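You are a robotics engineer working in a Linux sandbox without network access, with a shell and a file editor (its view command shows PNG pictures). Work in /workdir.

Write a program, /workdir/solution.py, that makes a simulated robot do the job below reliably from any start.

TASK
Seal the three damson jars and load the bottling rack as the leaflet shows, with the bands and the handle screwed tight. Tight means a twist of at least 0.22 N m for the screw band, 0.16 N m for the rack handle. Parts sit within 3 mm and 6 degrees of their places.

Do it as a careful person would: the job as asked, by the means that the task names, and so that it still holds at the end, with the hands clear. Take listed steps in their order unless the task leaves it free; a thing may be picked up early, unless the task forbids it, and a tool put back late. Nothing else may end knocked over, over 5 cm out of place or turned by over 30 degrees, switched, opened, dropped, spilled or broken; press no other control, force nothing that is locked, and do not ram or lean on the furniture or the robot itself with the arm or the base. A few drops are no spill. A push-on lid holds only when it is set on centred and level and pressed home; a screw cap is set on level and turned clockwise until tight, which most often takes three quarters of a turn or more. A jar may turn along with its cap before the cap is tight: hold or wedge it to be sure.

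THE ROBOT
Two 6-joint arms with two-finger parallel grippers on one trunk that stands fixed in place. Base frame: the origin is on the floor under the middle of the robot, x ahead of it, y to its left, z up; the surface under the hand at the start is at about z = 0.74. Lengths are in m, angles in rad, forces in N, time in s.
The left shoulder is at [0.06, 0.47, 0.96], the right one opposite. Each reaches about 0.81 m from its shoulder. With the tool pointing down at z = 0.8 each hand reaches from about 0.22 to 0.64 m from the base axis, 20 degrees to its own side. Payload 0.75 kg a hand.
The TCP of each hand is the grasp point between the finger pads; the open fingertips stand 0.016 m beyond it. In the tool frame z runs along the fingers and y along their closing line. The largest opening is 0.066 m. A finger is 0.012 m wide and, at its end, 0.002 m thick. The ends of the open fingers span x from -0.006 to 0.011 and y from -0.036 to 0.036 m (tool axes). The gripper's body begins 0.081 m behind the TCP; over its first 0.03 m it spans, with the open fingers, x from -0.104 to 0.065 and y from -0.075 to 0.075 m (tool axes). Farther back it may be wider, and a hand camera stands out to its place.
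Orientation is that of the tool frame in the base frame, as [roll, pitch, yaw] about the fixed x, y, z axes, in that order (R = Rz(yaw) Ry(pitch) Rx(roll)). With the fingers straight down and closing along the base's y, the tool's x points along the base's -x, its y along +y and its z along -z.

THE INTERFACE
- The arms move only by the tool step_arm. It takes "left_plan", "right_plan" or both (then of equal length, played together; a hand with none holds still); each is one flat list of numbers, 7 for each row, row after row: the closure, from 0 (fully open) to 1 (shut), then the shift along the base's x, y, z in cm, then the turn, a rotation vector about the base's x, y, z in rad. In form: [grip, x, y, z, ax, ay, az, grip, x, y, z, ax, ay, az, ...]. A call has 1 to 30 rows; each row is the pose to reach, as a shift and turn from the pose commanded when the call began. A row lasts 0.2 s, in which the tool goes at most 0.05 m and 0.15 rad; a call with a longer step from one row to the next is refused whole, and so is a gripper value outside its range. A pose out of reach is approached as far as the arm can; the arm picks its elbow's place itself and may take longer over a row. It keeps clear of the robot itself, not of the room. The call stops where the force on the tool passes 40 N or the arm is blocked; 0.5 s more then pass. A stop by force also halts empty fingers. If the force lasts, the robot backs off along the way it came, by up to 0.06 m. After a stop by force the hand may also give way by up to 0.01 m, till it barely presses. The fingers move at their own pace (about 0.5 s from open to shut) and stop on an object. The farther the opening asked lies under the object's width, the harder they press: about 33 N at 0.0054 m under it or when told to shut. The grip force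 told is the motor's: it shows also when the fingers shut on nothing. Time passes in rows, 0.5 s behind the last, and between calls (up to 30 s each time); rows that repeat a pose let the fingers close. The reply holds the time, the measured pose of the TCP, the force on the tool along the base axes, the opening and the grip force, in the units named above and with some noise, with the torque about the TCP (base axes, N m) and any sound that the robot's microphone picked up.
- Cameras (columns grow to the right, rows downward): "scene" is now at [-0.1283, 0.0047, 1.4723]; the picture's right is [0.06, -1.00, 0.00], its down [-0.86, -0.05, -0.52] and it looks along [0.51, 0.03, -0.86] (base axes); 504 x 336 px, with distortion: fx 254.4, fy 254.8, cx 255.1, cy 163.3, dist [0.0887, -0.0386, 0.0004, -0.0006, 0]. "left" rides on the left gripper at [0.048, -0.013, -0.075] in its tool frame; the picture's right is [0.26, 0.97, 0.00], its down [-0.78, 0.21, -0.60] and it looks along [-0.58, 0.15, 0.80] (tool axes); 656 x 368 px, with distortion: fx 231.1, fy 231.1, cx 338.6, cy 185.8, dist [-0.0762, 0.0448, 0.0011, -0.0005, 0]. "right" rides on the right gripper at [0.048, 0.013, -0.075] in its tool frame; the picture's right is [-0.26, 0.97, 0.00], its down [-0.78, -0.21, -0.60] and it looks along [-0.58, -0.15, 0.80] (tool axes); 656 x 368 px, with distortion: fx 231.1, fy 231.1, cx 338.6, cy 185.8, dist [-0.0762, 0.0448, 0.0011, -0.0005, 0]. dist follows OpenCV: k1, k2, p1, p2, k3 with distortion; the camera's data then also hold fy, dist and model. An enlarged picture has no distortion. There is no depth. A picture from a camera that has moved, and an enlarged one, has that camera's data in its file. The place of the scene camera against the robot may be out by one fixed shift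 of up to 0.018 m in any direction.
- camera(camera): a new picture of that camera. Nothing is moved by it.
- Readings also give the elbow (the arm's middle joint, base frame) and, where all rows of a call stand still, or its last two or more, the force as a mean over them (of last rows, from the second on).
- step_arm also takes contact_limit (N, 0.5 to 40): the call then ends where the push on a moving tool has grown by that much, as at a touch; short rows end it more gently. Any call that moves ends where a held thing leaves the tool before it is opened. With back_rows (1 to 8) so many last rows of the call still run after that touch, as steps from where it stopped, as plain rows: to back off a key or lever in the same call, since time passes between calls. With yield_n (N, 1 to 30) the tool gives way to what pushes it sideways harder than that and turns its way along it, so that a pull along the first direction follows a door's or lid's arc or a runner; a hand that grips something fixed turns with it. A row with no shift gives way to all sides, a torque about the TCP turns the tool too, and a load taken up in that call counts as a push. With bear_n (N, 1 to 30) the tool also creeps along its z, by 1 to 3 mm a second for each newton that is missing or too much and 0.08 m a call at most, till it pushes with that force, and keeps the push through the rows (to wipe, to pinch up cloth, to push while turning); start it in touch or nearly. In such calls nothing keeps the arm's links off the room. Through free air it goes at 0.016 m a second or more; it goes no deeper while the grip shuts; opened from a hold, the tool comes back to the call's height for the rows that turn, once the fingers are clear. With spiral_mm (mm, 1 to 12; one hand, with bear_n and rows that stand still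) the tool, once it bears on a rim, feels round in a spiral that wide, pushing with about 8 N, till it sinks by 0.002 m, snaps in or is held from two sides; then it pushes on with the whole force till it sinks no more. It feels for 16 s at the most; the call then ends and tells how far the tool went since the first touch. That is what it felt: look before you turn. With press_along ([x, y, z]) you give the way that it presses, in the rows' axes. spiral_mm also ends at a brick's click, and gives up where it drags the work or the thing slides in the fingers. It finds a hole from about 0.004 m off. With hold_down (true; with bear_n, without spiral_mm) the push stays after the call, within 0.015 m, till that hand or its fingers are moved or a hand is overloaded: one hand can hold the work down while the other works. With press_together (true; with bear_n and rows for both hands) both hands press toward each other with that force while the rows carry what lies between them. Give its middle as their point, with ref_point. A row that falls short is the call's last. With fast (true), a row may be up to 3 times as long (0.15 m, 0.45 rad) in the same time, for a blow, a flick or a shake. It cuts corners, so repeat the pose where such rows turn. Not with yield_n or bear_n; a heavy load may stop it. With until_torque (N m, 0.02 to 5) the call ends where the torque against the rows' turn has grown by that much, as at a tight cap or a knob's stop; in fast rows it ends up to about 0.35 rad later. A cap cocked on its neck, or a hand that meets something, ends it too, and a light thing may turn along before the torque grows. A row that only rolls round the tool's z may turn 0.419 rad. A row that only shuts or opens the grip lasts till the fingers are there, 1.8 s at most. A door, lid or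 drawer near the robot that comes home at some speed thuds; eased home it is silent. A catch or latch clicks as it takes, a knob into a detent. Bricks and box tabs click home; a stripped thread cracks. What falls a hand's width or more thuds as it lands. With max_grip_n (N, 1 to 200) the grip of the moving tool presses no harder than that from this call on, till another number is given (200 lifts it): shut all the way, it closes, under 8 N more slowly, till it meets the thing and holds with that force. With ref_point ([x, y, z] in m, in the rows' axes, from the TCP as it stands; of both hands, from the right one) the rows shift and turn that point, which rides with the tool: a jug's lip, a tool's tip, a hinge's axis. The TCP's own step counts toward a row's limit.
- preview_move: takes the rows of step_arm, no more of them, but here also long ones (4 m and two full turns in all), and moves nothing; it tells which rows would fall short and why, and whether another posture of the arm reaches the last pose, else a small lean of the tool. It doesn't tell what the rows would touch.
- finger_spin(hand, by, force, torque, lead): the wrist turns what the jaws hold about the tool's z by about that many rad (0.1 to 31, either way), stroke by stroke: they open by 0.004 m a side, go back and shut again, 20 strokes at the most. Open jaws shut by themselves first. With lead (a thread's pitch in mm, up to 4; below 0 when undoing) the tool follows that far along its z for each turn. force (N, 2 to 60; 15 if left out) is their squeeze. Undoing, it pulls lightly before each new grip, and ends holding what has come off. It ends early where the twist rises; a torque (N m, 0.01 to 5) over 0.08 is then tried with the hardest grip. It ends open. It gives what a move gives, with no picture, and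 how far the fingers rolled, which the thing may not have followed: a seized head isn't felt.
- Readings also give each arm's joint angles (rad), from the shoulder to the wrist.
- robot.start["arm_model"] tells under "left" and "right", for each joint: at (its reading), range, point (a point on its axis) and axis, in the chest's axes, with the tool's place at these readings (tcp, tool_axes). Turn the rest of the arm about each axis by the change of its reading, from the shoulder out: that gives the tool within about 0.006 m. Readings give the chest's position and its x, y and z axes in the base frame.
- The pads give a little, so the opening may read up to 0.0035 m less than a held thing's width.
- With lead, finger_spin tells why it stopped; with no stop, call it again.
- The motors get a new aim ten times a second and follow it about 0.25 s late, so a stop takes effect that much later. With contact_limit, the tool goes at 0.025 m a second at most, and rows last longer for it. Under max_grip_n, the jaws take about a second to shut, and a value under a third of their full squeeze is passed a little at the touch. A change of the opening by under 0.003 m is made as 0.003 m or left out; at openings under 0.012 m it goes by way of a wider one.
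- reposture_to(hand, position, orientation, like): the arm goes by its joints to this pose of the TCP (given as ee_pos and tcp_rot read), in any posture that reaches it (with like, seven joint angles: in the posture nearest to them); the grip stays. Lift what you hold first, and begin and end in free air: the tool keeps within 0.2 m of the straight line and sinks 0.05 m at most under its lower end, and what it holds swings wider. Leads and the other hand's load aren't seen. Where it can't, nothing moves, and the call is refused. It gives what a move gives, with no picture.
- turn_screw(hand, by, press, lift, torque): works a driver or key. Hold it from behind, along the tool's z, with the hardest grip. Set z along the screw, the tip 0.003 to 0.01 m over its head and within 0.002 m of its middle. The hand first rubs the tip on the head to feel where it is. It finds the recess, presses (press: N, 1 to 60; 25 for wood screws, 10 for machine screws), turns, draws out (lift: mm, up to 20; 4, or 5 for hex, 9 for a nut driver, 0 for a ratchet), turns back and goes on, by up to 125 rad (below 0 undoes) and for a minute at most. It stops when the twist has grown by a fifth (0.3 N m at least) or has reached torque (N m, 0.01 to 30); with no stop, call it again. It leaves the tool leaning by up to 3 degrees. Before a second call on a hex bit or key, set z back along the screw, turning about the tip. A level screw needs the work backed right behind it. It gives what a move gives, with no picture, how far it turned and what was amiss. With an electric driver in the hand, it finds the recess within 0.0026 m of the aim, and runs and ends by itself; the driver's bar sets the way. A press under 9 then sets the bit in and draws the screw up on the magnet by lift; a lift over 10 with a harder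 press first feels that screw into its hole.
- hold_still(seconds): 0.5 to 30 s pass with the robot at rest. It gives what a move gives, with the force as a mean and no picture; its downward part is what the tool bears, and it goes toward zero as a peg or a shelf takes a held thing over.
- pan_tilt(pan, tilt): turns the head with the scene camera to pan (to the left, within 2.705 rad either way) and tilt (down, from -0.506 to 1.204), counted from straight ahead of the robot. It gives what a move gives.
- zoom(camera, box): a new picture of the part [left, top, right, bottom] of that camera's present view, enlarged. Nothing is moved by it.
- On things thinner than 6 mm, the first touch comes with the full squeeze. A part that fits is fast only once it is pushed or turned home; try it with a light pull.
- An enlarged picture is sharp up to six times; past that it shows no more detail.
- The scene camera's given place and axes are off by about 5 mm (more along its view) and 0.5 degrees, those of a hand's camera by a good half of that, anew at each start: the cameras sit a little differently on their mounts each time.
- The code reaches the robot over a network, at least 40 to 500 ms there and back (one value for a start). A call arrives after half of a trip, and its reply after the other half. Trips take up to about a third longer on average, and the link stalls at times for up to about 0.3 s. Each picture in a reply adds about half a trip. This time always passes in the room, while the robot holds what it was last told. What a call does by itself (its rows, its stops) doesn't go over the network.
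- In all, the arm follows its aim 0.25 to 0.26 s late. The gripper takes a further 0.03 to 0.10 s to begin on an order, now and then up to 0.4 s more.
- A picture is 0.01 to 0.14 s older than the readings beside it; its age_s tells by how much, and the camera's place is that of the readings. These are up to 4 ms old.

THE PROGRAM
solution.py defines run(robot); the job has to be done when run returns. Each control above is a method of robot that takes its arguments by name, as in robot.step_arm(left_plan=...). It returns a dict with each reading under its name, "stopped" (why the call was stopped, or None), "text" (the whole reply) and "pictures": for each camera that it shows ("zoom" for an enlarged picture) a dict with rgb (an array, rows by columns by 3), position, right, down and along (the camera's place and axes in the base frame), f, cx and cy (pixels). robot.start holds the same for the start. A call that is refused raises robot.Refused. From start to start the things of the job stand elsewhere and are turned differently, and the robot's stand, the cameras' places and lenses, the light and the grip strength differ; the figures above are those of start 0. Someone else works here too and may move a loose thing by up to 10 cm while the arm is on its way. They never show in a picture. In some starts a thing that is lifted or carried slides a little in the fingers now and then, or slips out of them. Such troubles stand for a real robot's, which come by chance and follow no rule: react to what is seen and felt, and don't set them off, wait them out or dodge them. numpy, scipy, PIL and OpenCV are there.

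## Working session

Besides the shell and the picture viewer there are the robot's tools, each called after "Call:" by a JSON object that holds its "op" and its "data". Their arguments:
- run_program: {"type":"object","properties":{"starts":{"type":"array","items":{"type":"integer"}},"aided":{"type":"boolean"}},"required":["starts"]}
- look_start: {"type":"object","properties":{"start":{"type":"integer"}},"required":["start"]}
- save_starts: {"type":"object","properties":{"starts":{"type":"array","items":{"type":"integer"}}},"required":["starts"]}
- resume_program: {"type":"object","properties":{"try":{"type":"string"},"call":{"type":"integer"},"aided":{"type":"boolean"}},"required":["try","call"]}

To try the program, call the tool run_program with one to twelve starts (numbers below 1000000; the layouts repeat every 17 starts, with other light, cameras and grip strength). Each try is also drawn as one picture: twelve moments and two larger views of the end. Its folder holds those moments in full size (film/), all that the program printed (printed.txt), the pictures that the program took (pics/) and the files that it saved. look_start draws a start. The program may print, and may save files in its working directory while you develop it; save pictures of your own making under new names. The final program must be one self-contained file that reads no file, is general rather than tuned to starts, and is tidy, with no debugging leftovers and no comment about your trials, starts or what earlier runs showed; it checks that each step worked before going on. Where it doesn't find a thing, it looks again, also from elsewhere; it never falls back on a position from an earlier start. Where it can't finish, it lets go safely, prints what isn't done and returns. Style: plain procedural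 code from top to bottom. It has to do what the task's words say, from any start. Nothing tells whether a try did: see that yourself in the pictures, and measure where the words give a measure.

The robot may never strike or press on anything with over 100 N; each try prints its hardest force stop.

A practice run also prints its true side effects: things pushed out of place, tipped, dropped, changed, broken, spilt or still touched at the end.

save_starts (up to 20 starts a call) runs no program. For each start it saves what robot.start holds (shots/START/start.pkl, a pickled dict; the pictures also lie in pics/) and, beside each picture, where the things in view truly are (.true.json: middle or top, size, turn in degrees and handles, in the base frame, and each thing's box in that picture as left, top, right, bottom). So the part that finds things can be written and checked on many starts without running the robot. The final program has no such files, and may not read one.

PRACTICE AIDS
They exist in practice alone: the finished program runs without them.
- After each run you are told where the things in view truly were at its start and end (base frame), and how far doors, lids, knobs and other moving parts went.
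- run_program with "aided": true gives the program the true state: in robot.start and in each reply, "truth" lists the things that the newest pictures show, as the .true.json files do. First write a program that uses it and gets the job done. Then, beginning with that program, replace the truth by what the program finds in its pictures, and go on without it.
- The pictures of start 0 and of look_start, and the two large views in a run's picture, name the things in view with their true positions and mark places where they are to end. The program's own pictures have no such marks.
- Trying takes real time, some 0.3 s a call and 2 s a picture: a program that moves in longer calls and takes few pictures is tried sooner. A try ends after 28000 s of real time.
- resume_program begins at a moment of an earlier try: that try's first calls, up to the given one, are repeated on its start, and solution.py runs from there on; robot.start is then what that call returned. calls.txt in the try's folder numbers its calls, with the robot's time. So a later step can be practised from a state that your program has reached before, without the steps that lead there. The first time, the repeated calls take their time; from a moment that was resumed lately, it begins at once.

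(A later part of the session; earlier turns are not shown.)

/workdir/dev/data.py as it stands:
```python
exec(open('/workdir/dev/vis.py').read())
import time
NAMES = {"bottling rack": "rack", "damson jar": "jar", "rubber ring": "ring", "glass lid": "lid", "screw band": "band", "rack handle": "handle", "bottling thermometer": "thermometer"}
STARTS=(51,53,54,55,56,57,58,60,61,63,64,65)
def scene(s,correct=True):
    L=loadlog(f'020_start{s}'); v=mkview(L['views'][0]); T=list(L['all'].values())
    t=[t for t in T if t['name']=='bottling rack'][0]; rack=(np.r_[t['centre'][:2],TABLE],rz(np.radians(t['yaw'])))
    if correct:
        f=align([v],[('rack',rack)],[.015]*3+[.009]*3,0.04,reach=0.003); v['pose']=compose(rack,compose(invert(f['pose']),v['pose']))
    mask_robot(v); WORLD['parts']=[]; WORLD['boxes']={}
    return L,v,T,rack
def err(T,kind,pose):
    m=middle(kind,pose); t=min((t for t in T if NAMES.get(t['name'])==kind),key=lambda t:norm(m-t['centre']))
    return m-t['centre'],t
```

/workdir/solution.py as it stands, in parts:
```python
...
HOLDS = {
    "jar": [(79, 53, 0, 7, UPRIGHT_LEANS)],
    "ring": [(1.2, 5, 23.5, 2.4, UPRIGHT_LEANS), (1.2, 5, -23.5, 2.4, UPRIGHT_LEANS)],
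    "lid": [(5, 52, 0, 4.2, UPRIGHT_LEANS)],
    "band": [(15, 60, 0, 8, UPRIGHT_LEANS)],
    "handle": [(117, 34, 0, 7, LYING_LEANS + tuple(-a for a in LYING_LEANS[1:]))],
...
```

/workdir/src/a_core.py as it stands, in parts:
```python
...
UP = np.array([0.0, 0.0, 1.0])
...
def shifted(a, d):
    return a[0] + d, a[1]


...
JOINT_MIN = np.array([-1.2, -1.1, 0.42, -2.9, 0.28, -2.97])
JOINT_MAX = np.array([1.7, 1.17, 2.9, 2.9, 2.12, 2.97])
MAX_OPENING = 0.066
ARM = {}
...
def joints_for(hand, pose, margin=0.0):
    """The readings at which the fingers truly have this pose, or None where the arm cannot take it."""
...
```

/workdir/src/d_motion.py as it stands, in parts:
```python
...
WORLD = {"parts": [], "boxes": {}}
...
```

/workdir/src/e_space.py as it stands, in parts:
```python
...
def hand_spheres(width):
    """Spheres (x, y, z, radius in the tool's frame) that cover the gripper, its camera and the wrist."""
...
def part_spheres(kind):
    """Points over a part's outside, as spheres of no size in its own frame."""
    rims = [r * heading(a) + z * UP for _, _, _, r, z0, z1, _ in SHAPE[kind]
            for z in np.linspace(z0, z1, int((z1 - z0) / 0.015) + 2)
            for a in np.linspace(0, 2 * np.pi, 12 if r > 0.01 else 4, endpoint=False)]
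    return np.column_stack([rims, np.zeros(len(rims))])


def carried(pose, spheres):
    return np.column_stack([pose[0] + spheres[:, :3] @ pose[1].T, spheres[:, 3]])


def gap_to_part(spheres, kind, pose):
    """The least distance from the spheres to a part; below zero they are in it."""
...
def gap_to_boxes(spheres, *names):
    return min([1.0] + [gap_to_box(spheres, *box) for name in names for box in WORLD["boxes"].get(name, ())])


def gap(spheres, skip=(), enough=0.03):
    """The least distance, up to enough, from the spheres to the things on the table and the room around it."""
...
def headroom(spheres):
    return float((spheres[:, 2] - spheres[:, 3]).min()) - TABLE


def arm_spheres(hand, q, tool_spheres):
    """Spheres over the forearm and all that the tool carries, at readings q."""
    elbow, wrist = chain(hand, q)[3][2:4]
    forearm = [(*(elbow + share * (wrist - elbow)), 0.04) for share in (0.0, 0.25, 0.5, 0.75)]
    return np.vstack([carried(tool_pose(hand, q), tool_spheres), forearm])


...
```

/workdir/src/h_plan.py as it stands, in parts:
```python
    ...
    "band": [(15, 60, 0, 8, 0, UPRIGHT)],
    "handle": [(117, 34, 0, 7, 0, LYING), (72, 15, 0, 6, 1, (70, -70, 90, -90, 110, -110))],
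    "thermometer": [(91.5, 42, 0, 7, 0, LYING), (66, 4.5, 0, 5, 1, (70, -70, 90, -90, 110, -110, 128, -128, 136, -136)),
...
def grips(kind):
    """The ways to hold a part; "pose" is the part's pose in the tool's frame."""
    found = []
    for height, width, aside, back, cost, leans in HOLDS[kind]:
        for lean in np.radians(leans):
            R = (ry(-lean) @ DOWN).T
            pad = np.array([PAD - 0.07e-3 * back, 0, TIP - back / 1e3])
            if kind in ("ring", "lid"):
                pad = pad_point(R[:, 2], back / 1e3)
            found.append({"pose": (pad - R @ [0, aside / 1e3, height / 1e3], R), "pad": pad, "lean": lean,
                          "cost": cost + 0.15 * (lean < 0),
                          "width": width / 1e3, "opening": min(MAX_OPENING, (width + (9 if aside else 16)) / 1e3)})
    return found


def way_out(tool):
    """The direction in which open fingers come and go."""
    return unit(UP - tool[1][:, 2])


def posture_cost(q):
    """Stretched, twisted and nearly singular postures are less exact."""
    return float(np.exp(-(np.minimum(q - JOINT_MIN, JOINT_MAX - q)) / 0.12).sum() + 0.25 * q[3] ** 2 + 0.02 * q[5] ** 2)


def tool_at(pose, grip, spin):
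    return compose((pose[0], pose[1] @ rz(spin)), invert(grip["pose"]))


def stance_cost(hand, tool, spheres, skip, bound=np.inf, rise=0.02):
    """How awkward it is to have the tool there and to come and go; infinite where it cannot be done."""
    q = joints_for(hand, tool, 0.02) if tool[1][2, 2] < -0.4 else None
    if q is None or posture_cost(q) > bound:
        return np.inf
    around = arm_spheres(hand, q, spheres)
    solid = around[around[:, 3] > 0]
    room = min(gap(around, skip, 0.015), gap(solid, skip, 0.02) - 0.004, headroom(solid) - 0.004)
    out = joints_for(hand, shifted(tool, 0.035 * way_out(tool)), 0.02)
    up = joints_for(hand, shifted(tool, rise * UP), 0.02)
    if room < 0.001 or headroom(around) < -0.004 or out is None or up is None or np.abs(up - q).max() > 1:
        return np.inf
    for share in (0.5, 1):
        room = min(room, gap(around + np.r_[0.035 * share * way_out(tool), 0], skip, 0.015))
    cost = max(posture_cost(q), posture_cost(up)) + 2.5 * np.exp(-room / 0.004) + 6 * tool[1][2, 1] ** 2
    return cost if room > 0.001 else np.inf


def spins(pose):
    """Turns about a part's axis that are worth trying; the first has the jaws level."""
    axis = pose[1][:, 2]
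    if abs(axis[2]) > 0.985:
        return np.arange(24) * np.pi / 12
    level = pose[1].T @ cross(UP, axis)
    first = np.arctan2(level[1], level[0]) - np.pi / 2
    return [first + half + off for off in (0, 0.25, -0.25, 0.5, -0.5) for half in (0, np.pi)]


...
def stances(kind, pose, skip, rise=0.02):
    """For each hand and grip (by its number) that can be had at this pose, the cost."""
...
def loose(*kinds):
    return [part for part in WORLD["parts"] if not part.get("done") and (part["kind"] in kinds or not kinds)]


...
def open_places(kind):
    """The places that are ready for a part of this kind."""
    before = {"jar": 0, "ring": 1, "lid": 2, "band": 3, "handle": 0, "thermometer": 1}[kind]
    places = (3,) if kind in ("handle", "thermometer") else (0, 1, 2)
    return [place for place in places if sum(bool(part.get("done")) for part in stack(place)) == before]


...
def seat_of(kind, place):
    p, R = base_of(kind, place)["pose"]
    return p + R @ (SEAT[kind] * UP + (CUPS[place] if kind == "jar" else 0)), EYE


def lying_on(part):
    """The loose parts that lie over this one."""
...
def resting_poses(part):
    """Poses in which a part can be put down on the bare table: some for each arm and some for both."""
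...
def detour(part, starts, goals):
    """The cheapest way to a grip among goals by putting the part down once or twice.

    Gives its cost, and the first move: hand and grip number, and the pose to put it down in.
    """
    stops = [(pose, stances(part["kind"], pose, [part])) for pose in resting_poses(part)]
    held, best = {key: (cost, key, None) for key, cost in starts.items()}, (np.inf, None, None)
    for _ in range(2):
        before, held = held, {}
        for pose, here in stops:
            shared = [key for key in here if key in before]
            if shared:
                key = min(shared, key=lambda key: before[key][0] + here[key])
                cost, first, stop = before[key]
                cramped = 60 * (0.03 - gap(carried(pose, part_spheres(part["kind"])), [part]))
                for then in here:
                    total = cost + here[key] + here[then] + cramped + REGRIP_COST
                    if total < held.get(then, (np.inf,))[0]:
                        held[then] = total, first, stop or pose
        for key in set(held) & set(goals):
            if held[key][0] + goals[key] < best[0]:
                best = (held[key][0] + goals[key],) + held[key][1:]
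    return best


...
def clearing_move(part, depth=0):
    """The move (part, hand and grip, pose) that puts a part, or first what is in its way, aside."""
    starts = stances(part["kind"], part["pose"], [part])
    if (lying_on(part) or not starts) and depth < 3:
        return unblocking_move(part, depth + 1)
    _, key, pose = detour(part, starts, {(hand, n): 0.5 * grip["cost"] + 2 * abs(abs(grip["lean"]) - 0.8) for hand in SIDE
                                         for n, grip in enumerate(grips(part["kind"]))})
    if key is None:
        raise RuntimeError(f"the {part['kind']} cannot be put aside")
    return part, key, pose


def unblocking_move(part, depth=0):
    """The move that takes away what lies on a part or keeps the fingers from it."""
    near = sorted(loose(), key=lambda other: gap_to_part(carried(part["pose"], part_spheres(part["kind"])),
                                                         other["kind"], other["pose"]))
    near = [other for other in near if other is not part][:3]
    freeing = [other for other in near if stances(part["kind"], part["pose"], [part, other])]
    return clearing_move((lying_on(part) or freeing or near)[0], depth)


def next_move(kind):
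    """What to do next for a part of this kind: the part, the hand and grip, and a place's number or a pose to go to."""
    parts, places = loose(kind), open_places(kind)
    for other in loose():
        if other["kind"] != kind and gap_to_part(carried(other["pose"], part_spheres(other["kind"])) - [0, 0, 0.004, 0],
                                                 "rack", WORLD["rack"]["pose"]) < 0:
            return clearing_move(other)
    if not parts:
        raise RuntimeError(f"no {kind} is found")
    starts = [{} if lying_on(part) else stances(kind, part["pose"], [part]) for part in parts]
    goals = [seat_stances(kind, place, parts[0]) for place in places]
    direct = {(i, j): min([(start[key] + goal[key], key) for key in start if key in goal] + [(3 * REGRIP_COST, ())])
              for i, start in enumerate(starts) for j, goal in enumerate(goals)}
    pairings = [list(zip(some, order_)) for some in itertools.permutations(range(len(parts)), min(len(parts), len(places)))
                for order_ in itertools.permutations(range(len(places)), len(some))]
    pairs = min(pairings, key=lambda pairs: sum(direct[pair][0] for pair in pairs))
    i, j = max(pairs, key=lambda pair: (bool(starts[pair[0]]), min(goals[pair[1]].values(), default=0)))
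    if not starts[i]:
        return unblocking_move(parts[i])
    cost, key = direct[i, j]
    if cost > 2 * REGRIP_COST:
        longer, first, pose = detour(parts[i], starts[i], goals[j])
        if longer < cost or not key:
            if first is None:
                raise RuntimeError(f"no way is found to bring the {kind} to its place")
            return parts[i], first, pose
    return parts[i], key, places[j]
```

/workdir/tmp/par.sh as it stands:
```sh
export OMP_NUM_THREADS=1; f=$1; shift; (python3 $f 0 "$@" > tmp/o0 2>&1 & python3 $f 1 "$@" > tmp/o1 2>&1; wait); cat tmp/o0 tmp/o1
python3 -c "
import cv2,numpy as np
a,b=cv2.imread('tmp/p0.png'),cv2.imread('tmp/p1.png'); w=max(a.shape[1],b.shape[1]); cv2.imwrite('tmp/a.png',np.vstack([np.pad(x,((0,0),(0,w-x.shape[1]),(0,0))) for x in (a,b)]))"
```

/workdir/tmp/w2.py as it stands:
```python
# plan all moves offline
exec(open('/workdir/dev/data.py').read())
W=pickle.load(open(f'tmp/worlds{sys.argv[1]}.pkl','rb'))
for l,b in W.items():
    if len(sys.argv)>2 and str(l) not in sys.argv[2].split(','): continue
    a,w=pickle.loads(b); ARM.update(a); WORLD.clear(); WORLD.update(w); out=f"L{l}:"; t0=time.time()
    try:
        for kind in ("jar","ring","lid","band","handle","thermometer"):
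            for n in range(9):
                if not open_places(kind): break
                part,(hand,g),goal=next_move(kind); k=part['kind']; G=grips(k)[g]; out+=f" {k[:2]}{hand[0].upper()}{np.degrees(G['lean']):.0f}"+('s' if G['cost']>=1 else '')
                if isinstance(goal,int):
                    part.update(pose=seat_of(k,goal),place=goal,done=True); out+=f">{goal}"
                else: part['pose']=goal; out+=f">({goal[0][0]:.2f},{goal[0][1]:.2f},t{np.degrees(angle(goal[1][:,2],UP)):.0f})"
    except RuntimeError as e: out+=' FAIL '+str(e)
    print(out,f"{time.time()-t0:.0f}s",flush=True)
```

View /workdir/tmp/a.png

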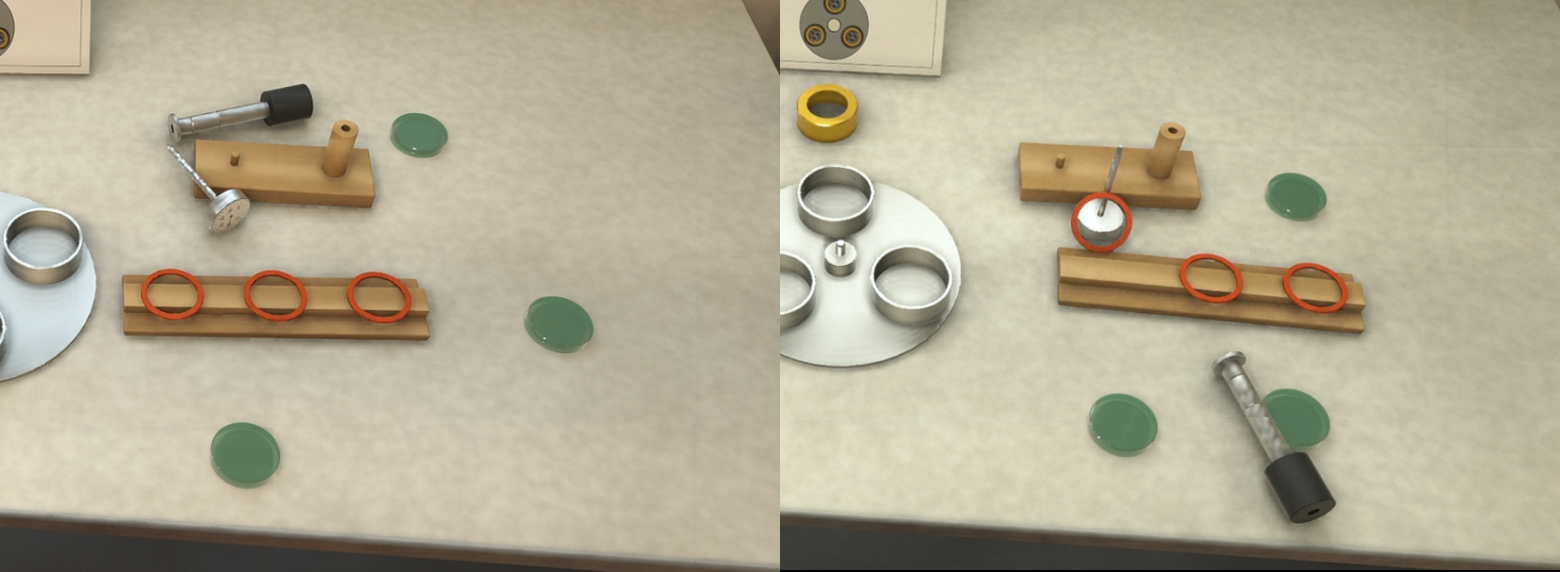

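```bash
cd /workdir && sed -i '/^# How deep a part goes over or into its seat.$/d; /^DEPTH = {"jar": 0.022, "ring": 0.008, "lid": 0.006/d' src/i_hands.py && cat > tmp/w3.py <<'EOF'
exec(open('/workdir/dev/data.py').read())
W={**pickle.load(open('tmp/worlds0.pkl','rb')),**pickle.load(open('tmp/worlds1.pkl','rb'))}
def load(l):
    a,w=pickle.loads(W[l]); ARM.update(a); WORLD.clear(); WORLD.update(w)
def why(hand, tool, spheres, skip):
    q=joints_for(hand,tool,0.02)
    if q is None: return 'reach'
    around = arm_spheres(hand, q, spheres); solid = around[around[:, 3] > 0]
    out = joints_for(hand, shifted(tool, 0.035 * way_out(tool)), 0.02); up = joints_for(hand, shifted(tool, 0.02 * UP), 0.02)
    near=min([(gap_to_part(around,p['kind'],p['pose']),p['kind']) for p in WORLD['parts'] if not any(p is s for s in skip)]+[(gap_to_boxes(around,n),n) for n in WORLD['boxes']])
    return f"head {headroom(around)*1e3:.0f}/{headroom(solid)*1e3:.0f} near {near[1]} {near[0]*1e3:.0f} out {out is not None} up {up is not None} z {tool[1][2,2]:.2f}"
if __name__=='__main__' and sys.argv[0].endswith('w3.py'):
    load(7); part=loose('handle')[0]; print(part['pose'][0],part['pose'][1][:,2],[ (n,b[0][0][0]) for n,b in WORLD['boxes'].items()])
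    for g in grips('handle'):
        if abs(g['lean'])>1.1:
            s0=spins(part['pose'])[0]
            for off in (.5,-.5,.65,-.65,.8,-.8):
                for half in (0,np.pi):
                    r=why('right',tool_at(part['pose'],g,s0+off+half),hand_spheres(g['opening']),[part])
                    if r!='reach' and g['lean']>0: print(round(np.degrees(g['lean'])),g['cost'],off,half>0,r)
    load(14); part=max(loose('band'),key=lambda p:p['pose'][0][0]); print(part['pose'][0],stances('band',part['pose'],[part]))
    for g in grips('band'):
        for s in spins(part['pose']):
            r=why('left',tool_at(part['pose'],g,s),hand_spheres(g['opening']),[part])
            if r!='reach' and g['lean']>0: print(round(np.degrees(g['lean'])),round(s,2),r)
EOF
python3 tmp/w3.py; sh tmp/par.sh tmp/w2.py 7,14
```

```text
[ 0.63 -0.05  0.75] [ 0.33 -0.94  0.03] [('leaflet', array([0.77, 0.25, 0.87])), ('ring rest', array([ 0.44, -0.14,  0.74])), ('peg block', array([ 0.59, -0.15,  0.75]))]
65 0.0 0.65 False head -7/28 near peg block -6 out True up True z -0.74
65 0.0 0.8 False head -9/13 near peg block -9 out True up True z -0.65
78 0.0 0.5 False head -3/47 near peg block -23 out True up True z -0.87
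78 0.0 0.65 False head -6/33 near peg block -23 out True up True z -0.79
90 0.0 0.5 False head -3/49 near peg block -21 out True up True z -0.88
90 0.0 0.65 False head -6/34 near peg block -20 out True up True z -0.80
110 0.0 0.8 False head -9/14 near peg block -7 out True up True z -0.64
70 1.0 0.65 False head -2/29 near peg block -13 out True up True z -0.76
90 1.0 0.65 False head -1/33 near peg block -5 out True up True z -0.80
90 1.0 0.8 False head -2/18 near peg block -9 out True up True z -0.70
[0.65 0.06 0.74] {('left', 7): np.float64(2.1024559425756904), ('left', 8): np.float64(3.53486740303277)}
45 5.76 head 5/26 near rack 12 out True up True z -0.71
L7: jaL12>1 jaL0>2 jaL0>0 riR35>1 riL24>2 riR24>0 liR35>1 liL24>2 liR24>0 baL12>1 baL0>2 baL0>0 thR65>(0.40,-0.29,t78) thR78>(0.40,-0.29,t78) thR78>(0.40,-0.29,t78) thR78>(0.40,-0.29,t78) thR78>(0.40,-0.29,t78) thR78>(0.40,-0.29,t78) thR78>(0.40,-0.29,t78) thR78>(0.40,-0.29,t78) thR78>(0.40,-0.29,t78) 131s
L14: jaL24>0 jaL12>2 jaL0>1 riR35>0 riR12>2 riR24>1 liR12>2 liR35>1 haR-110>(0.35,-0.11,t88) liR35>0 baL24>2 baL0>1 thR128s>(0.32,-0.25,t90) haR90>(0.35,-0.21,t88) haR90>(0.35,-0.21,t88) haR90>(0.35,-0.21,t88) haR90>(0.35,-0.21,t88) haR90>(0.35,-0.21,t88) haR90>(0.35,-0.21,t88) haR65>3 thR55>3 56s
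```

```bash
cd /workdir && cat > tmp/w4.py <<'EOF'
exec(open('/workdir/tmp/w3.py').read())
load(7); part=loose('handle')[0]; WORLD['parts']=[p for p in WORLD['parts'] if p['kind'] not in('thermometer','ring')]
res=[]
for h in (20,35,50,65,78,86):
  for back in (3,6):
    HOLDS['handle']=[(h,15,0,back,1,(60,70,80,90,100,110,120,-70,-90,-110))]
    for g in grips('handle'):
        s0=spins(part['pose'])[0]
        for off in (.45,.5,.55,.6,.65,.7,.8):
            for sg in (1,-1):
              for half in (0,np.pi):
                tool=tool_at(part['pose'],g,s0+sg*off+half); q=joints_for('right',tool,.02)
                if q is None: continue
                a=arm_spheres('right',q,hand_spheres(.025)); res.append((round(gap(a,[part])*1e3,1),round(headroom(a)*1e3,1),h,back,round(np.degrees(g['lean'])),sg*off,q.round(2)))
res.sort(key=lambda r:-r[0])
for r in res[:25]: print(r)
EOF
python3 tmp/w4.py
```

```text
(2.4, 4.8, 86, 3, 90, 0.55, array([ 0.56,  1.12,  0.78, -0.22,  0.71,  1.91]))
(2.2, 4.8, 86, 3, -90, 0.55, array([ 0.57,  1.13,  0.77, -0.22,  0.72, -1.23]))
(2.2, 2.3, 86, 6, 90, 0.55, array([ 0.56,  1.14,  0.77, -0.22,  0.72,  1.91]))
(2.0, 4.6, 78, 3, 90, 0.55, array([ 0.57,  1.13,  0.76, -0.23,  0.72,  1.92]))
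(2.0, 1.8, 86, 6, 90, 0.6, array([ 0.56,  1.1 ,  0.86, -0.27,  0.61,  1.95]))
(1.9, 4.6, 78, 3, -90, 0.55, array([ 0.58,  1.14,  0.75, -0.23,  0.73, -1.21]))
(1.7, 3.8, 65, 3, 80, 0.55, array([0.53, 1.12, 0.8 , 0.07, 0.66, 1.66]))
(1.1, 2.3, 86, 6, -90, 0.55, array([ 0.56,  1.14,  0.76, -0.22,  0.72, -1.23]))
(0.9, 1.9, 86, 6, -90, 0.6, array([ 0.57,  1.11,  0.85, -0.27,  0.62, -1.18]))
(0.7, 1.3, 65, 6, 80, 0.55, array([0.53, 1.14, 0.78, 0.07, 0.67, 1.66]))
(0.6, 4.3, 86, 3, 90, 0.6, array([ 0.56,  1.09,  0.87, -0.27,  0.61,  1.96]))
(0.3, 1.4, 86, 6, 90, 0.65, array([ 0.56,  1.08,  0.93, -0.33,  0.52,  2.02]))
(0.2, 3.3, 65, 3, 80, 0.6, array([0.53, 1.09, 0.89, 0.07, 0.56, 1.65]))
(0.2, 3.8, 86, 3, 90, 0.65, array([ 0.56,  1.06,  0.95, -0.33,  0.52,  2.02]))
(0.2, 4.3, 86, 3, -90, 0.6, array([ 0.57,  1.1 ,  0.87, -0.27,  0.62, -1.18]))
(0.1, 4.0, 78, 3, 90, 0.6, array([ 0.58,  1.1 ,  0.86, -0.28,  0.62,  1.97]))
(0.1, 3.4, 86, 3, 90, 0.7, array([ 0.57,  1.04,  1.02, -0.42,  0.43,  2.11]))
(0.0, 3.2, 86, 3, 100, 0.65, array([ 0.63,  1.12,  0.84, -0.61,  0.68,  2.29]))
(0.0, 1.5, 86, 6, -90, 0.65, array([ 0.57,  1.08,  0.93, -0.33,  0.53, -1.12]))
(-0.1, 4.1, 78, 3, -90, 0.6, array([ 0.58,  1.11,  0.85, -0.28,  0.63, -1.16]))
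(-0.4, 3.6, 65, 3, 90, 0.6, array([ 0.6 ,  1.12,  0.82, -0.29,  0.64,  2.  ]))
(-0.4, 2.0, 78, 6, 90, 0.55, array([ 0.57,  1.15,  0.74, -0.23,  0.73,  1.92]))
(-0.5, 1.6, 78, 6, 90, 0.6, array([ 0.57,  1.11,  0.84, -0.27,  0.63,  1.97]))
(-0.6, 2.6, 50, 3, -70, 0.55, array([ 0.5 ,  1.14,  0.78,  0.38,  0.67, -1.75]))
(-0.6, 1.2, 78, 6, 90, 0.65, array([ 0.58,  1.09,  0.92, -0.34,  0.53,  2.04]))
```

```bash
cd /workdir && python3 -c "
import pickle,glob
s=pickle.load(open(sorted(glob.glob('shots/*/start.pkl'))[0],'rb'))
am=s['arm_model']['right']
for k,v in am.items():
    if isinstance(v,list) and isinstance(v[0],dict):
        for j in v: print(j)
    else: print(k,v)
"; grep -h "out of reach\|fall short\|falls short" runs/*/printed.txt runs/*/calls.txt | cut -c1-260 | sort | uniq -c | sort -rn | head
```

```text
at [0.51976, 0.04712, 0.0, 1.52263, 0.00017, 1.58144, 0.51766]
range [[-3.05433, 3.05433], [-1.81514, 1.22173], [0.0, 0.0], [0.03491, 3.10669], [-3.05433, 3.05433], [-1.8326, 2.19911], [-3.05433, 3.05433]]
point [[0.06, -0.47, -0.0481], [0.06, -0.47, 0.0], [0.06, -0.47, 0.0], [0.1239, -0.4334, 0.2969], [0.2975, -0.3341, 0.2971], [0.3843, -0.2845, 0.2972], [0.3834, -0.2849, 0.1925]]
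axis [[0.0, 0.0, 1.0], [-0.4967, 0.8679, 0.0], [0.0, 0.0, 0.0], [-0.4967, 0.8679, 0.0], [0.8679, 0.4967, 0.0012], [-0.4967, 0.8679, 0.0002], [-0.0084, -0.0045, -1.0]]
slides [False, False, False, False, False, False, False]
tcp [0.3827, -0.2854, 0.0975]
tool_axes [[-1.0, -0.0013, 0.0076], [-0.0014, 1.0, -0.0045], [-0.0076, -0.0045, -1.0]]
      1 {'stopped': None, 'text': 'left hand would fall short: row 2 (row 2: the arm is stretched; short by 0.37 m and 0.0 rad; no clear posture reaches the last pose from here)', 'left hand would fall short': 'row 2 (row 2: the arm is stretched; short by 0.37 m and 0
      1     raise RuntimeError(f"the {hand} arm was stopped: {reply['stopped'] or 'out of reach'}")
```

```bash
cd /workdir && python3 - <<'EOF'
import re
p='src/a_core.py'; s=open(p).read()
s=s.replace("JOINT_MAX = np.array([1.7, 1.17,","JOINT_MAX = np.array([1.7, 1.21,"); open(p,'w').write(s)
p='src/h_plan.py'; s=open(p).read()
s=s.replace('''(72, 15, 0, 6, 1, (70, -70, 90, -90, 110, -110))],''','''(83, 15, 0, 4, 1, (70, -70, 90, -90, 110, -110))],''')
s=s.replace('''"width": width / 1e3, "opening": min(MAX_OPENING, (width + (9 if aside else 16)) / 1e3)})''','''"width": width / 1e3, "opening": min(MAX_OPENING, (width + (10 if width < 20 else 16)) / 1e3)})''')
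s=s.replace('''    q = joints_for(hand, tool, 0.02) if tool[1][2, 2] < -0.4 else None
    if q is None or posture_cost(q) > bound:''','''    askew = 6 * tool[1][2, 1] ** 2
    q = joints_for(hand, tool, 0.02) if tool[1][2, 2] < -0.4 and askew < bound else None
    if q is None or posture_cost(q) + askew > bound:''')
s=s.replace('''2.5 * np.exp(-room / 0.004) + 6 * tool[1][2, 1] ** 2''','''2.5 * np.exp(-room / 0.004) + askew''')
s=s.replace('''for off in (0, 0.25, -0.25, 0.5, -0.5) for half''','''for off in (0, 0.2, -0.2, 0.35, -0.35, 0.5, -0.5, 0.6, -0.6) for half''')
old=s[s.index("def unblocking_move"):s.index("def next_move")]
new='''def unblocking_move(part, depth=0):
    """The move that takes away what lies on a part or keeps the fingers from it."""
    spheres = carried(part["pose"], part_spheres(part["kind"]))
    near = [other for other in loose() if other is not part and gap_to_part(spheres, other["kind"], other["pose"]) < 0.12]
    freeing = [some for n in (1, 2) for some in itertools.combinations(near, n)
               if not lying_on(part) and stances(part["kind"], part["pose"], [part, *some])]
    if depth > 2 or not freeing and not lying_on(part):
        raise RuntimeError(f"the {part['kind']} cannot be reached")
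    return clearing_move((lying_on(part) or freeing[0])[0], depth + 1)


def with_full_rack(function, *arguments):
    """The function's result as it would be with a jar in each cup."""
    parts = WORLD["parts"]
    WORLD["parts"] = parts + [{"kind": "jar", "pose": shifted(seat_of("jar", place), 0.006 * UP), "done": True}
                              for place in open_places("jar")]
    result = function(*arguments)
    WORLD["parts"] = parts
    return result


def in_the_way(part, kind):
    """Whether a part has to go before those of this kind are loaded: it lies on the rack, or jars would shut it in."""
    if gap_to_part(carried(part["pose"], part_spheres(part["kind"])) - [0, 0, 0.004, 0], "rack", WORLD["rack"]["pose"]) < 0:
        return True
    arguments = part["kind"], part["pose"], [part]
    return kind == "jar" and not with_full_rack(stances, *arguments) and bool(stances(*arguments))


'''
s=s.replace(old,new)
s=s.replace('''    if (lying_on(part) or not starts) and depth < 3:
        return unblocking_move(part, depth + 1)''','''    if lying_on(part) or not starts:
        return unblocking_move(part, depth)''')
s=s.replace('''        if other["kind"] != kind and gap_to_part(carried(other["pose"], part_spheres(other["kind"])) - [0, 0, 0.004, 0],
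                                                 "rack", WORLD["rack"]["pose"]) < 0:''','''        if other["kind"] != kind and in_the_way(other, kind):''')
s=s.replace('''stops = [(pose, stances(part["kind"], pose, [part])) for pose in resting_poses(part)]''','''stops = [(pose, with_full_rack(stances, part["kind"], pose, [part])) for pose in resting_poses(part)]''')
open(p,'w').write(s)
EOF
sh tmp/par.sh tmp/w2.py
```

```text
L0: jaL12>0 jaR12>2 jaL0>1 riR24>0 riR0>2 riR12>1 liR0>2 liR24>1 thR78>(0.32,-0.12,t78) liR24>0 baL24>0 baL12>2 baL0>1 haR45>3 thR55>3 46s
L3: thL136s>(0.46,0.37,t90) jaL24>0 jaL12>2 jaL0>1 riL45>0 riR24>2 riR45>1 liL35>0 liR24>2 liR45>1 baL24>0 baL12>2 baL0>1 haR45>3 thL55>3 38s
L5: jaL24>2 jaL0>1 jaL0>0 riR24>2 riR12>1 riR45>0 liL12>2 liR12>1 liL12>0 baL0>2 baL0>1 baL0>0 haR45>3 thR70s>(0.35,-0.31,t78) thR45>3 45s
L7: jaL12>1 jaL0>2 jaL0>0 riR35>1 riL24>2 riR24>0 liR35>1 liL24>2 liR24>0 baL12>1 baL0>2 baL0>0 haR90s>(0.33,-0.01,t88) haR45>3 thR65>3 29s
L10: jaL0>1 jaL12>0 jaL0>2 riR35>0 riL12>1 riR12>2 liR35>0 liR12>2 liL12>1 baL0>2 baL12>0 baL0>1 haR45>3 thL55>3 30s
L13: jaL24>0 jaL0>1 jaL12>2 riR0>0 riR24>1 riR0>2 liR24>0 liR35>1 liR0>2 baL45>0 baL0>1 baL35>2 haR110>(0.42,-0.20,t88) haR-55>3 thR45>3 30s
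L2: jaL45>1 jaL0>2 jaL0>0 riR12>1 riR45>2 riR24>0 liR12>1 liR45>2 liR24>0 baL12>1 baL0>2 baL0>0 haR110s>(0.41,-0.21,t88) haR45>3 thR136s>(0.44,-0.25,t90) thR45>3 43s
L4: jaL0>1 jaL0>2 jaL0>0 riR12>2 riL12>0 haL65>(0.51,0.15,t88) riR35>1 liR12>2 liL12>1 liR35>0 baL0>2 baL0>1 baL0>0 haL55>3 thL90>(0.42,0.29,t78) thL45>3 54s
L6: jaL24>0 jaL12>2 jaL0>1 riR0>2 riR24>1 thR78>(0.60,-0.06,t78) riR24>0 liR24>0 liR0>2 liR24>1 baL12>0 baL12>2 baL0>1 haR45>3 thR-65>3 47s
L9: jaL24>0 jaL12>2 jaL0>1 riR24>0 riR0>2 riR24>1 liR35>0 liR0>2 liR24>1 baL24>0 baL12>2 baL0>1 haR90s>(0.42,-0.31,t88) haR45>3 thR128s>(0.40,-0.21,t90) thR45>3 38s
L12: jaR12>0 jaL0>1 jaL24>2 riR0>0 riR0>2 haR90>(0.60,-0.16,t88) thR65>(0.24,0.17,t78) riR0>1 liR12>0 liR0>1 liR-12>2 baL24>0 baL0>1 baR12>2 haR-65>3 thL65>3 53s
L14: baL45>(0.47,0.34,t0) jaL24>0 jaL12>2 jaL0>1 riR35>0 riR0>2 riR24>1 liR12>2 liR24>1 haR-110>(0.35,-0.11,t88) liR35>0 baL24>0 baL12>2 baL0>1 haR45>3 thR136s>(0.40,-0.25,t90) thR45>3 42s
```

```bash
cd /workdir && mkdir -p bak/03 && cp -r src dev bak/03/; cut -c1-230 runs/019_start42/printed.txt; grep -v "  fit" runs/016_start42/printed.txt | cut -c1-250 | tail -40; grep -v "  fit" runs/017_start42/printed.txt | cut -c1-200 | tail -30
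```

```text
[217] lean way [-0.4  0.9  0. ] inward [ 0.6  0.8 -0.2]
[218] 6 0 off [ 0.3 -1.4 -0.8] lag z -6 x -8 M [0.22, -0.07, 0.02] band -22.0 jar (115.0, 5) rack [373.0, -29.0] (-96.0, 0)
[219] 6 4 off [ 0.  -1.3 -0.8] lag z -1 x -7 M [0.06, -0.04, 0.07] band -25.0 jar (111.0, 5) rack [373.0, -29.0] (-96.0, 0)
[220] 6 8 off [-0.3 -1.1 -0.8] lag z -2 x -5 M [0.05, 0.02, 0.06] band -29.0 jar (107.0, 6) rack [373.0, -29.0] (-96.0, 0)
[221] 6 12 off [ 0.2 -1.3 -0.8] lag z 2 x -3 M [0.01, 0.05, 0.04] band -33.0 jar (103.0, 6) rack [373.0, -29.0] (-96.0, 0)
[222] 8 12 off [ 0.6 -1.6 -0.3] lag z -3 x -9 M [0.02, -0.07, 0.07] band -33.0 jar (103.0, 7) rack [373.0, -29.0] (-96.0, 0)
[223] 8 16 off [ 0.9 -1.5 -0.3] lag z -4 x -8 M [-0.04, 0.04, 0.06] band -37.0 jar (99.0, 8) rack [373.0, -29.0] (-96.0, 0)
[224] 8 20 off [ 1.1 -1.4 -0.2] lag z -0 x -9 M [0.13, -0.01, 0.09] band -41.0 jar (95.0, 8) rack [373.0, -29.0] (-96.0, 0)
[225] 8 24 off [ 1.  -1.3 -0.2] lag z -5 x -6 M [-0.04, -0.03, 0.04] band -45.0 jar (91.0, 8) rack [373.0, -29.0] (-96.0, 0)
[226] 10 24 off [ 1.2 -1.8  0.6] lag z -12 x -12 M [-0.06, 0.05, 0.02] band -46.0 jar (90.0, 9) rack [373.0, -29.0] (-96.0, 0)
[227] 10 28 off [ 0.6 -1.7  0.8] lag z -6 x -11 M [0.01, -0.19, 0.07] band -49.0 jar (87.0, 10) rack [373.0, -29.0] (-96.0, 0)
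[228] 10 32 off [ 0.4 -1.5  0.8] lag z 1 x -7 M [-0.17, -0.02, 0.06] band -53.0 jar (83.0, 10) rack [373.0, -29.0] (-96.0, 0)
[229] 10 36 off [ 0.5 -1.6  0.8] lag z 2 x -8 M [0.07, -0.12, 0.15] band -57.0 jar (79.0, 10) rack [373.0, -29.0] (-96.0, 0)
[230] 12 36 off [ 1.4 -1.9  1.4] lag z -5 x -12 M [-0.07, 0.14, 0.07] band -57.0 jar (79.0, 12) rack [373.0, -29.0] (-96.0, 0)
[231] 12 40 off [ 1.2 -1.8  1.4] lag z 12 x -13 M [0.29, -0.09, 0.35] band -60.0 jar (78.0, 12) rack [373.0, -29.0] (-96.0, 0)
[232] 12 44 off [ 1.3 -1.8  1.1] lag z 18 x -10 M [-0.26, 0.14, 0.32] band -62.0 jar (77.0, 12) rack [373.0, -29.0] (-96.0, 0)
[233] 12 48 off [ 1.2 -1.9  1. ] lag z 29 x -11 M [0.01, 0.0, 0.58] band -65.0 jar (75.0, 11) rack [373.0, -29.0] (-96.0, 0)
[234] 0 44 off [ 0.3 -1.  -0.3] lag z -0 x 2 M [-0.14, 0.02, 0.02] band -63.0 jar (78.0, 1) rack [373.0, -29.0] (-96.0, 0)
[234] snap end
[234] real time 105 cpu 0 pictures 0
[70] PLAN ring right 0.0 1.4
[81] gripped ring width 0.0048 force 13.8 off [-0.  -0.7 -0.4] moved [0.5 0.8 0.3]
[84] width 0.0048 grip [  1.8 -23.5  15.3] [  29.4   16.2 -999.4]
[84] snap ringheld
[87] over [ 0.   0.1 10.7]
[88] truth ([337.0, -83.0, 840.0], -118.0, 2) ([336.0, -83.0, 790.0], -76.0, 0)
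[92] after [-0.7  0.4  0.9] [ 10.2  16.2 999.8] ([336.0, -83.0, 829.0], -118.0, 0) ([336.0, -83.0, 790.0], -76.0, 0)
[92] snap ring
[92] PLAN lid right 0.0 0.19
[100] gripped lid width 0.0509 force 19.4 off [-1.3 -0.6 -0.1] moved [0.3 0.  0.1]
[103] width 0.0508 grip [ 0.9 -0.  16.9] [    7.1     4.9 -1000. ]
[113] insert (0, 0) [ 0.2 -0.1  8.1] [0.1 0.1 0.8] [0.5 0.6 0.8] pushed [0.5 0.6 0.8]
[114] truth ([337.0, -83.0, 836.0], -150.0, 0) ([336.0, -83.0, 790.0], -76.0, 0)
[118] after [0.9 0.1 1.2] [  9.5  15.4 999.8] ([337.0, -83.0, 836.0], -150.0, 0) ([336.0, -83.0, 790.0], -76.0, 0)
[118] snap lid
[118] PLAN band left 12.0 0.52
[128] gripped band width 0.0579 force 32.9 off [-0.2  0.7  0.5] moved [0.2 0.  0.2]
[131] width 0.0579 grip [ 5.   0.6 23.3] [-197.6   -8.2 -980.2]
[136] insert (0, 0) [-0.1  0.2 21. ] [ 0.   0.8 12.3] [-0.2 -1.4  5.7] pushed [-0.3 -1.1  5.7]
[137] truth ([337.0, -84.0, 837.0], -118.0, 1) ([336.0, -84.0, 791.0], -74.0, 1)
[137] snap bandon
[139] turn 0 [-1.6  2.2  4.9] lag [13.  -3.7 -2.8] -0.03 ([336.0, -82.0, 836.0], -138.0, 0) (-77.0, 0) -96.0
[141] turn 1 [-1.6  2.1  4.7] lag [13.7 -4.9 -5.3] 0.06 ([336.0, -82.0, 836.0], -158.0, 0) (-78.0, 0) -96.0
[141] end of stroke
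[145] after [-3.2  2.1  3.9] [  0.2 -16.  999.9] ([335.0, -82.0, 836.0], -159.0, 0) ([335.0, -82.0, 790.0], -79.0, 0)
[145] real time 223 cpu 5 pictures 17
[155] 0 20 off [ 0.  -0.4 -2.3] lag [ 0.9 -0.8 -0. ] M 0.02 band 835.0 92.0 jar -77.0 rack -96.0
[156] 0 24 off [ 0.3 -0.6 -2.7] lag [-0.8  2.5  3.7] M 0.0 band 834.0 63.0 jar -78.0 rack -96.0
[157] 0 28 off [-0.  -1.1 -3.1] lag [ 3.1 -1.4 -0.8] M 0.04 band 834.0 32.0 jar -78.0 rack -96.0
[158] 0 32 off [-0.1 -1.2 -3.2] lag [ 1.3 -1.   3.5] M -0.01 band 834.0 3.0 jar -79.0 rack -96.0
[159] 0 36 off [-0.5 -0.9 -3.7] lag [-2.3  1.9 -0.1] M -0.03 band 834.0 -28.0 jar -81.0 rack -96.0
[160] 0 40 off [-0.7 -0.9 -4.2] lag [ 2.3 -0.1  4.5] M 0.05 band 833.0 -57.0 jar -82.0 rack -96.0
[161] 0 44 off [-0.3 -0.5 -4.5] lag [-0.3  1.6  1.3] M 0.0 band 833.0 -87.0 jar -84.0 rack -96.0
[173] 1 4 off [-0.1 -0.5  0.3] lag [-3.1  0.2  4.8] M 0.02 band 833.0 -117.0 jar -92.0 rack -96.0
[174] 1 8 off [-0.  -1.5 -0.1] lag [-2.2  1.2  1.1] M -0.02 band 832.0 -147.0 jar -94.0 rack -96.0
[175] 1 12 off [ 0.  -1.3 -0.4] lag [-4.3  2.2 -0.5] M 0.02 band 832.0 -177.0 jar -94.0 rack -96.0
[176] 1 16 off [-0.2 -1.7 -0.7] lag [-0.6  2.2 -0.9] M 0.04 band 832.0 153.0 jar -95.0 rack -96.0
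[177] 1 20 off [-0.1 -1.1 -0.7] lag [-1.   2.3  0.9] M 0.03 band 832.0 123.0 jar -103.0 rack -96.0
[178] 1 24 off [-0.4 -0.3 -1. ] lag [3.3 0.5 5.6] M 0.11 band 832.0 93.0 jar -133.0 rack -96.0
[179] 1 28 off [ 0.4 -1.9 -0.9] lag [ 3.1 -1.4 -1.8] M 0.01 band 831.0 63.0 jar -162.0 rack -96.0
[180] 1 32 off [ 0.4 -1.5 -0.8] lag [ 3.4 -3.9  1.5] M 0.08 band 832.0 33.0 jar 168.0 rack -96.0
[181] 1 36 off [ 0.3 -1.2 -0.9] lag [ 1.7 -0.2  3. ] M 0.01 band 832.0 3.0 jar 138.0 rack -96.0
[182] 1 40 off [ 0.4 -1.6 -0.8] lag [ 0.7 -3.3  4.6] M 0.02 band 832.0 -27.0 jar 108.0 rack -96.0
[183] 1 44 off [-0.  -1.2 -0.9] lag [ 0.3 -2.1  4.4] M 0.08 band 832.0 -57.0 jar 79.0 rack -96.0
[197] 2 4 off [-0.6 -0.6  0.1] lag [-3.3  1.2  6.8] M 0.04 band 831.0 -83.0 jar 52.0 rack -96.0
[198] 2 8 off [-0.6 -1.4 -0. ] lag [0.4 2.3 2.1] M 0.0 band 832.0 -113.0 jar 22.0 rack -96.0
[199] 2 12 off [-0.  -1.9 -0.2] lag [-4.9 -2.1  7.6] M 0.09 band 831.0 -143.0 jar -7.0 rack -96.0
[200] 2 16 off [ 0.2 -1.6 -0. ] lag [-0.3 -0.8  5.2] M 0.04 band 832.0 -173.0 jar -37.0 rack -96.0
[201] 2 20 off [ 0.8 -1.6 -0.2] lag [ 0.9 -0.9  3. ] M 0.04 band 831.0 157.0 jar -67.0 rack -96.0
[202] 2 24 off [ 0.2 -1.5 -0.5] lag [ 3.9 -0.3  6.6] M 0.04 band 831.0 127.0 jar -97.0 rack -96.0
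[203] 2 28 off [ 0.7 -1.3 -0.6] lag [ 3.1 -1.3 -0.8] M 0.0 band 831.0 97.0 jar -127.0 rack -96.0
[204] 2 32 off [ 0.5 -2.3 -0.7] lag [-0.1 -4.6  3.5] M 0.04 band 831.0 67.0 jar -156.0 rack -96.0
[205] 2 36 off [-0.2 -1.  -0.7] lag [1.2 2.  4.9] M 0.06 band 831.0 38.0 jar 174.0 rack -96.0
[206] 2 40 off [ 0.1 -1.9 -0.9] lag [ 0.5 -1.3  6.6] M 0.09 band 831.0 8.0 jar 144.0 rack -96.0
[207] 2 44 off [-0.6 -2.  -1. ] lag [-2.2 -3.1  3.4] M 0.03 band 831.0 -22.0 jar 114.0 rack -96.0
[210] real time 506 cpu 3 pictures 3
```

```bash
cd /workdir && grep "  fit" runs/016_start42/printed.txt | cut -c1-200 | tail -40; python3 - <<'EOF'
import pickle
L=pickle.load(open('runs/019_start42/log.pkl','rb'))
r=L['log'][-3]['r']; print({k:v for k,v in r.items() if 'left' not in k})
EOF
```

```text
[75]   fit v0 ring good 1.00 n 215 motion [ 0.7  2.3  0.4 15.6  7.4  0.3] at [ 512.4 -216.4  759.4]
[77]   fit v1 ring good 1.00 n 256 motion [ 0.2 -0.2  0.3 -5.  -0.3  0.6] at [ 512.6 -216.6  759.7]
[84]   fit v2 ring good 0.85 n 114 motion [ -0.4  -0.5  -1.   14.3 -27.2   0. ] at [358.7 -52.5 865.8]
[84]   fit v2 jar good 0.51 n 385 motion [ 1.1  0.4  0.4 -1.7 -2.9 -0.2] at [340.4 -81.7 790.4]
[92]   fit v4 ring good 0.83 n 226 motion [ -0.7   0.5   0.9 -16.2  10.2   0. ] at [339.8 -81.3 830.5]
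[95]   fit v5 lid good 0.97 n 199 motion [ 1.9  2.   1.4  3.8  2.7 -0. ] at [ 288.6 -202.7  746.4]
[97]   fit v6 lid good 0.98 n 272 motion [ 0.1  0.2 -0.1 -1.2  5.   0. ] at [ 288.7 -202.5  746.3]
[103]   fit v7 lid good 0.93 n 151 motion [-0.2 -0.2 -0.2  2.6 -7.2  0.1] at [358.  -52.7 869.1]
[103]   fit v7 jar good 0.63 n 62 motion [-0.9  0.1 -0.1 -1.5  0.3 -0.1] at [339.5 -81.6 790.3]
[118]   fit v9 lid good 0.92 n 166 motion [  0.1  -0.4   0.  -17.7  12.4  -0. ] at [340.5 -81.5 836.5]
[122]   fit v10 band good 0.74 n 284 motion [  0.3  -0.5  -1.6 -11.7   9.7   0. ] at [483.  230.7 749.4]
[124]   fit v11 band good 0.74 n 377 motion [-0.1 -0.1  1.3 -1.6  4.5 -0. ] at [482.9 230.6 750.6]
[131]   fit v12 band good 0.71 n 253 motion [  0.3   0.5  -0.2  -5.2 -12.6   0.9] at [340.1 -80.6 880.8]
[131]   fit v12 jar good 0.50 n 149 motion [ 1.3 -1.9 -0.1 -4.6 -0.4 -0.3] at [340.8 -83.4 790.2]
[145]   fit v16 band good 0.70 n 234 motion [-1.5 -0.  -0.8  1.2  4.1  0.6] at [337.8 -81.9 833.5]
{'stopped': None, 't': 527.6, 'right_ee_pos': [0.3285, -0.0709, 0.8428], 'right_tcp_rot': [2.932, -0.08, -0.094], 'right_wrist_force': [4.2, -1.4, 13.5], 'right_wrist_torque': [-0.26, 0.14, 0.32], 'right_gripper_width': 0.0575, 'right_grasp_force': 32.5, 'right_joint angles': [1.044, 0.682, 0.0, 1.292, -0.164, 1.33, -1.944], 'right_elbow': [0.178, -0.266, 1.1549], "right joints allow a turn about the tool's z of": [4.887, -1.047], 'chest position': [0.0001, 0.0, 0.9601], 'chest axes': [[1.0, 0.0, 0.0001], [0.0, 1.0, 0.0001], [-0.0001, -0.0001, 1.0]], 'head pan, tilt': [0.08, 0.901], 'truth': [{'name': 'bottling rack', 'centre': [0.373, -0.029, 0.757], 'size': [0.21, 0.21, 0.034], 'yaw': -96.0, 'tilt': 0, 'foot_top_z': [0.74, 0.774]}, {'name': 'damson jar', 'centre': [0.578, 0.202, 0.786], 'size':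 [0.06, 0.06, 0.092], 'yaw': 71.0, 'tilt': 0, 'foot_top_z': [0.74, 0.832]}, {'name': 'glass lid', 'centre': [0.386, -0.336, 0.745], 'size': [0.052, 0.052, 0.01], 'yaw': 178.0, 'tilt': 0, 'foot_top_z': [0.74, 0.75]}, {'name': 'damson jar', 'centre': [0.332, -0.076, 0.795], 'size': [0.06, 0.06, 0.092], 'yaw': 77.0, 'tilt': 12, 'foot_top_z': [0.741, 0.849]}, {'name': 'rubber ring', 'centre': [0.509, -0.305, 0.759], 'size': [0.052, 0.052, 0.003], 'yaw': -90.0, 'tilt': 0, 'foot_top_z': [0.758, 0.761]}, {'name': 'glass lid', 'centre': [0.328, -0.067, 0.839], 'size': [0.052, 0.052, 0.01], 'yaw': 3.0, 'tilt': 12, 'foot_top_z': [0.828, 0.851]}, {'name': 'damson jar', 'centre': [0.644, 0.058, 0.786], 'size': [0.06, 0.06, 0.092], 'yaw': 86.0, 'tilt': 0, 'foot_top_z': [0.74, 0.832]}, {'name': 'rubber ring', 'centre': [0.51, -0.39, 0.759], 'size': [0.052, 0.052, 0.003], 'yaw': -90.0, 'tilt': 0, 'foot_top_z': [0.758, 0.761]}, {'name': 'glass lid', 'centre': [0.705, -0.368, 0.745], 'size': [0.052, 0.052, 0.01], 'yaw': -108.0, 'tilt': 0, 'foot_top_z': [0.74, 0.75]}, {'name': 'bottling thermometer', 'centre': [0.382, -0.315, 0.758], 'size': [0.042, 0.042, 0.098], 'yaw': 20.0, 'tilt': 71, 'foot_top_z': [0.714, 0.802]}, {'name': 'screw band', 'centre': [0.337, 0.332, 0.751], 'size': [0.06, 0.06, 0.023], 'yaw': 166.0, 'tilt': 0, 'foot_top_z': [0.74, 0.763]}, {'name': 'screw band', 'centre': [0.516, 0.328, 0.751], 'size': [0.06, 0.06, 0.023], 'yaw': -114.0, 'tilt': 0, 'foot_top_z': [0.74, 0.763]}, {'name': 'screw band', 'centre': [0.329, -0.068, 0.835], 'size': [0.06, 0.06, 0.023], 'yaw': -62.0, 'tilt': 12, 'foot_top_z': [0.817, 0.853]}, {'name': 'rack handle', 'centre': [0.535, 0.087, 0.756], 'size': [0.034, 0.034, 0.135], 'yaw': -109.0, 'tilt': 88, 'foot_top_z': [0.736, 0.777]}, {'name': 'ring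 rest', 'centre': [0.509, -0.305, 0.749], 'size': [0.25, 0.06, 0.018], 'yaw': -90.0, 'tilt': 0, 'foot_top_z': [0.74, 0.758]}, {'name': 'peg block', 'centre': [0.585, -0.25, 0.775], 'size': [0.16, 0.06, 0.07], 'yaw': -90.0, 'tilt': 0, 'foot_top_z': [0.74, 0.81]}]}
```

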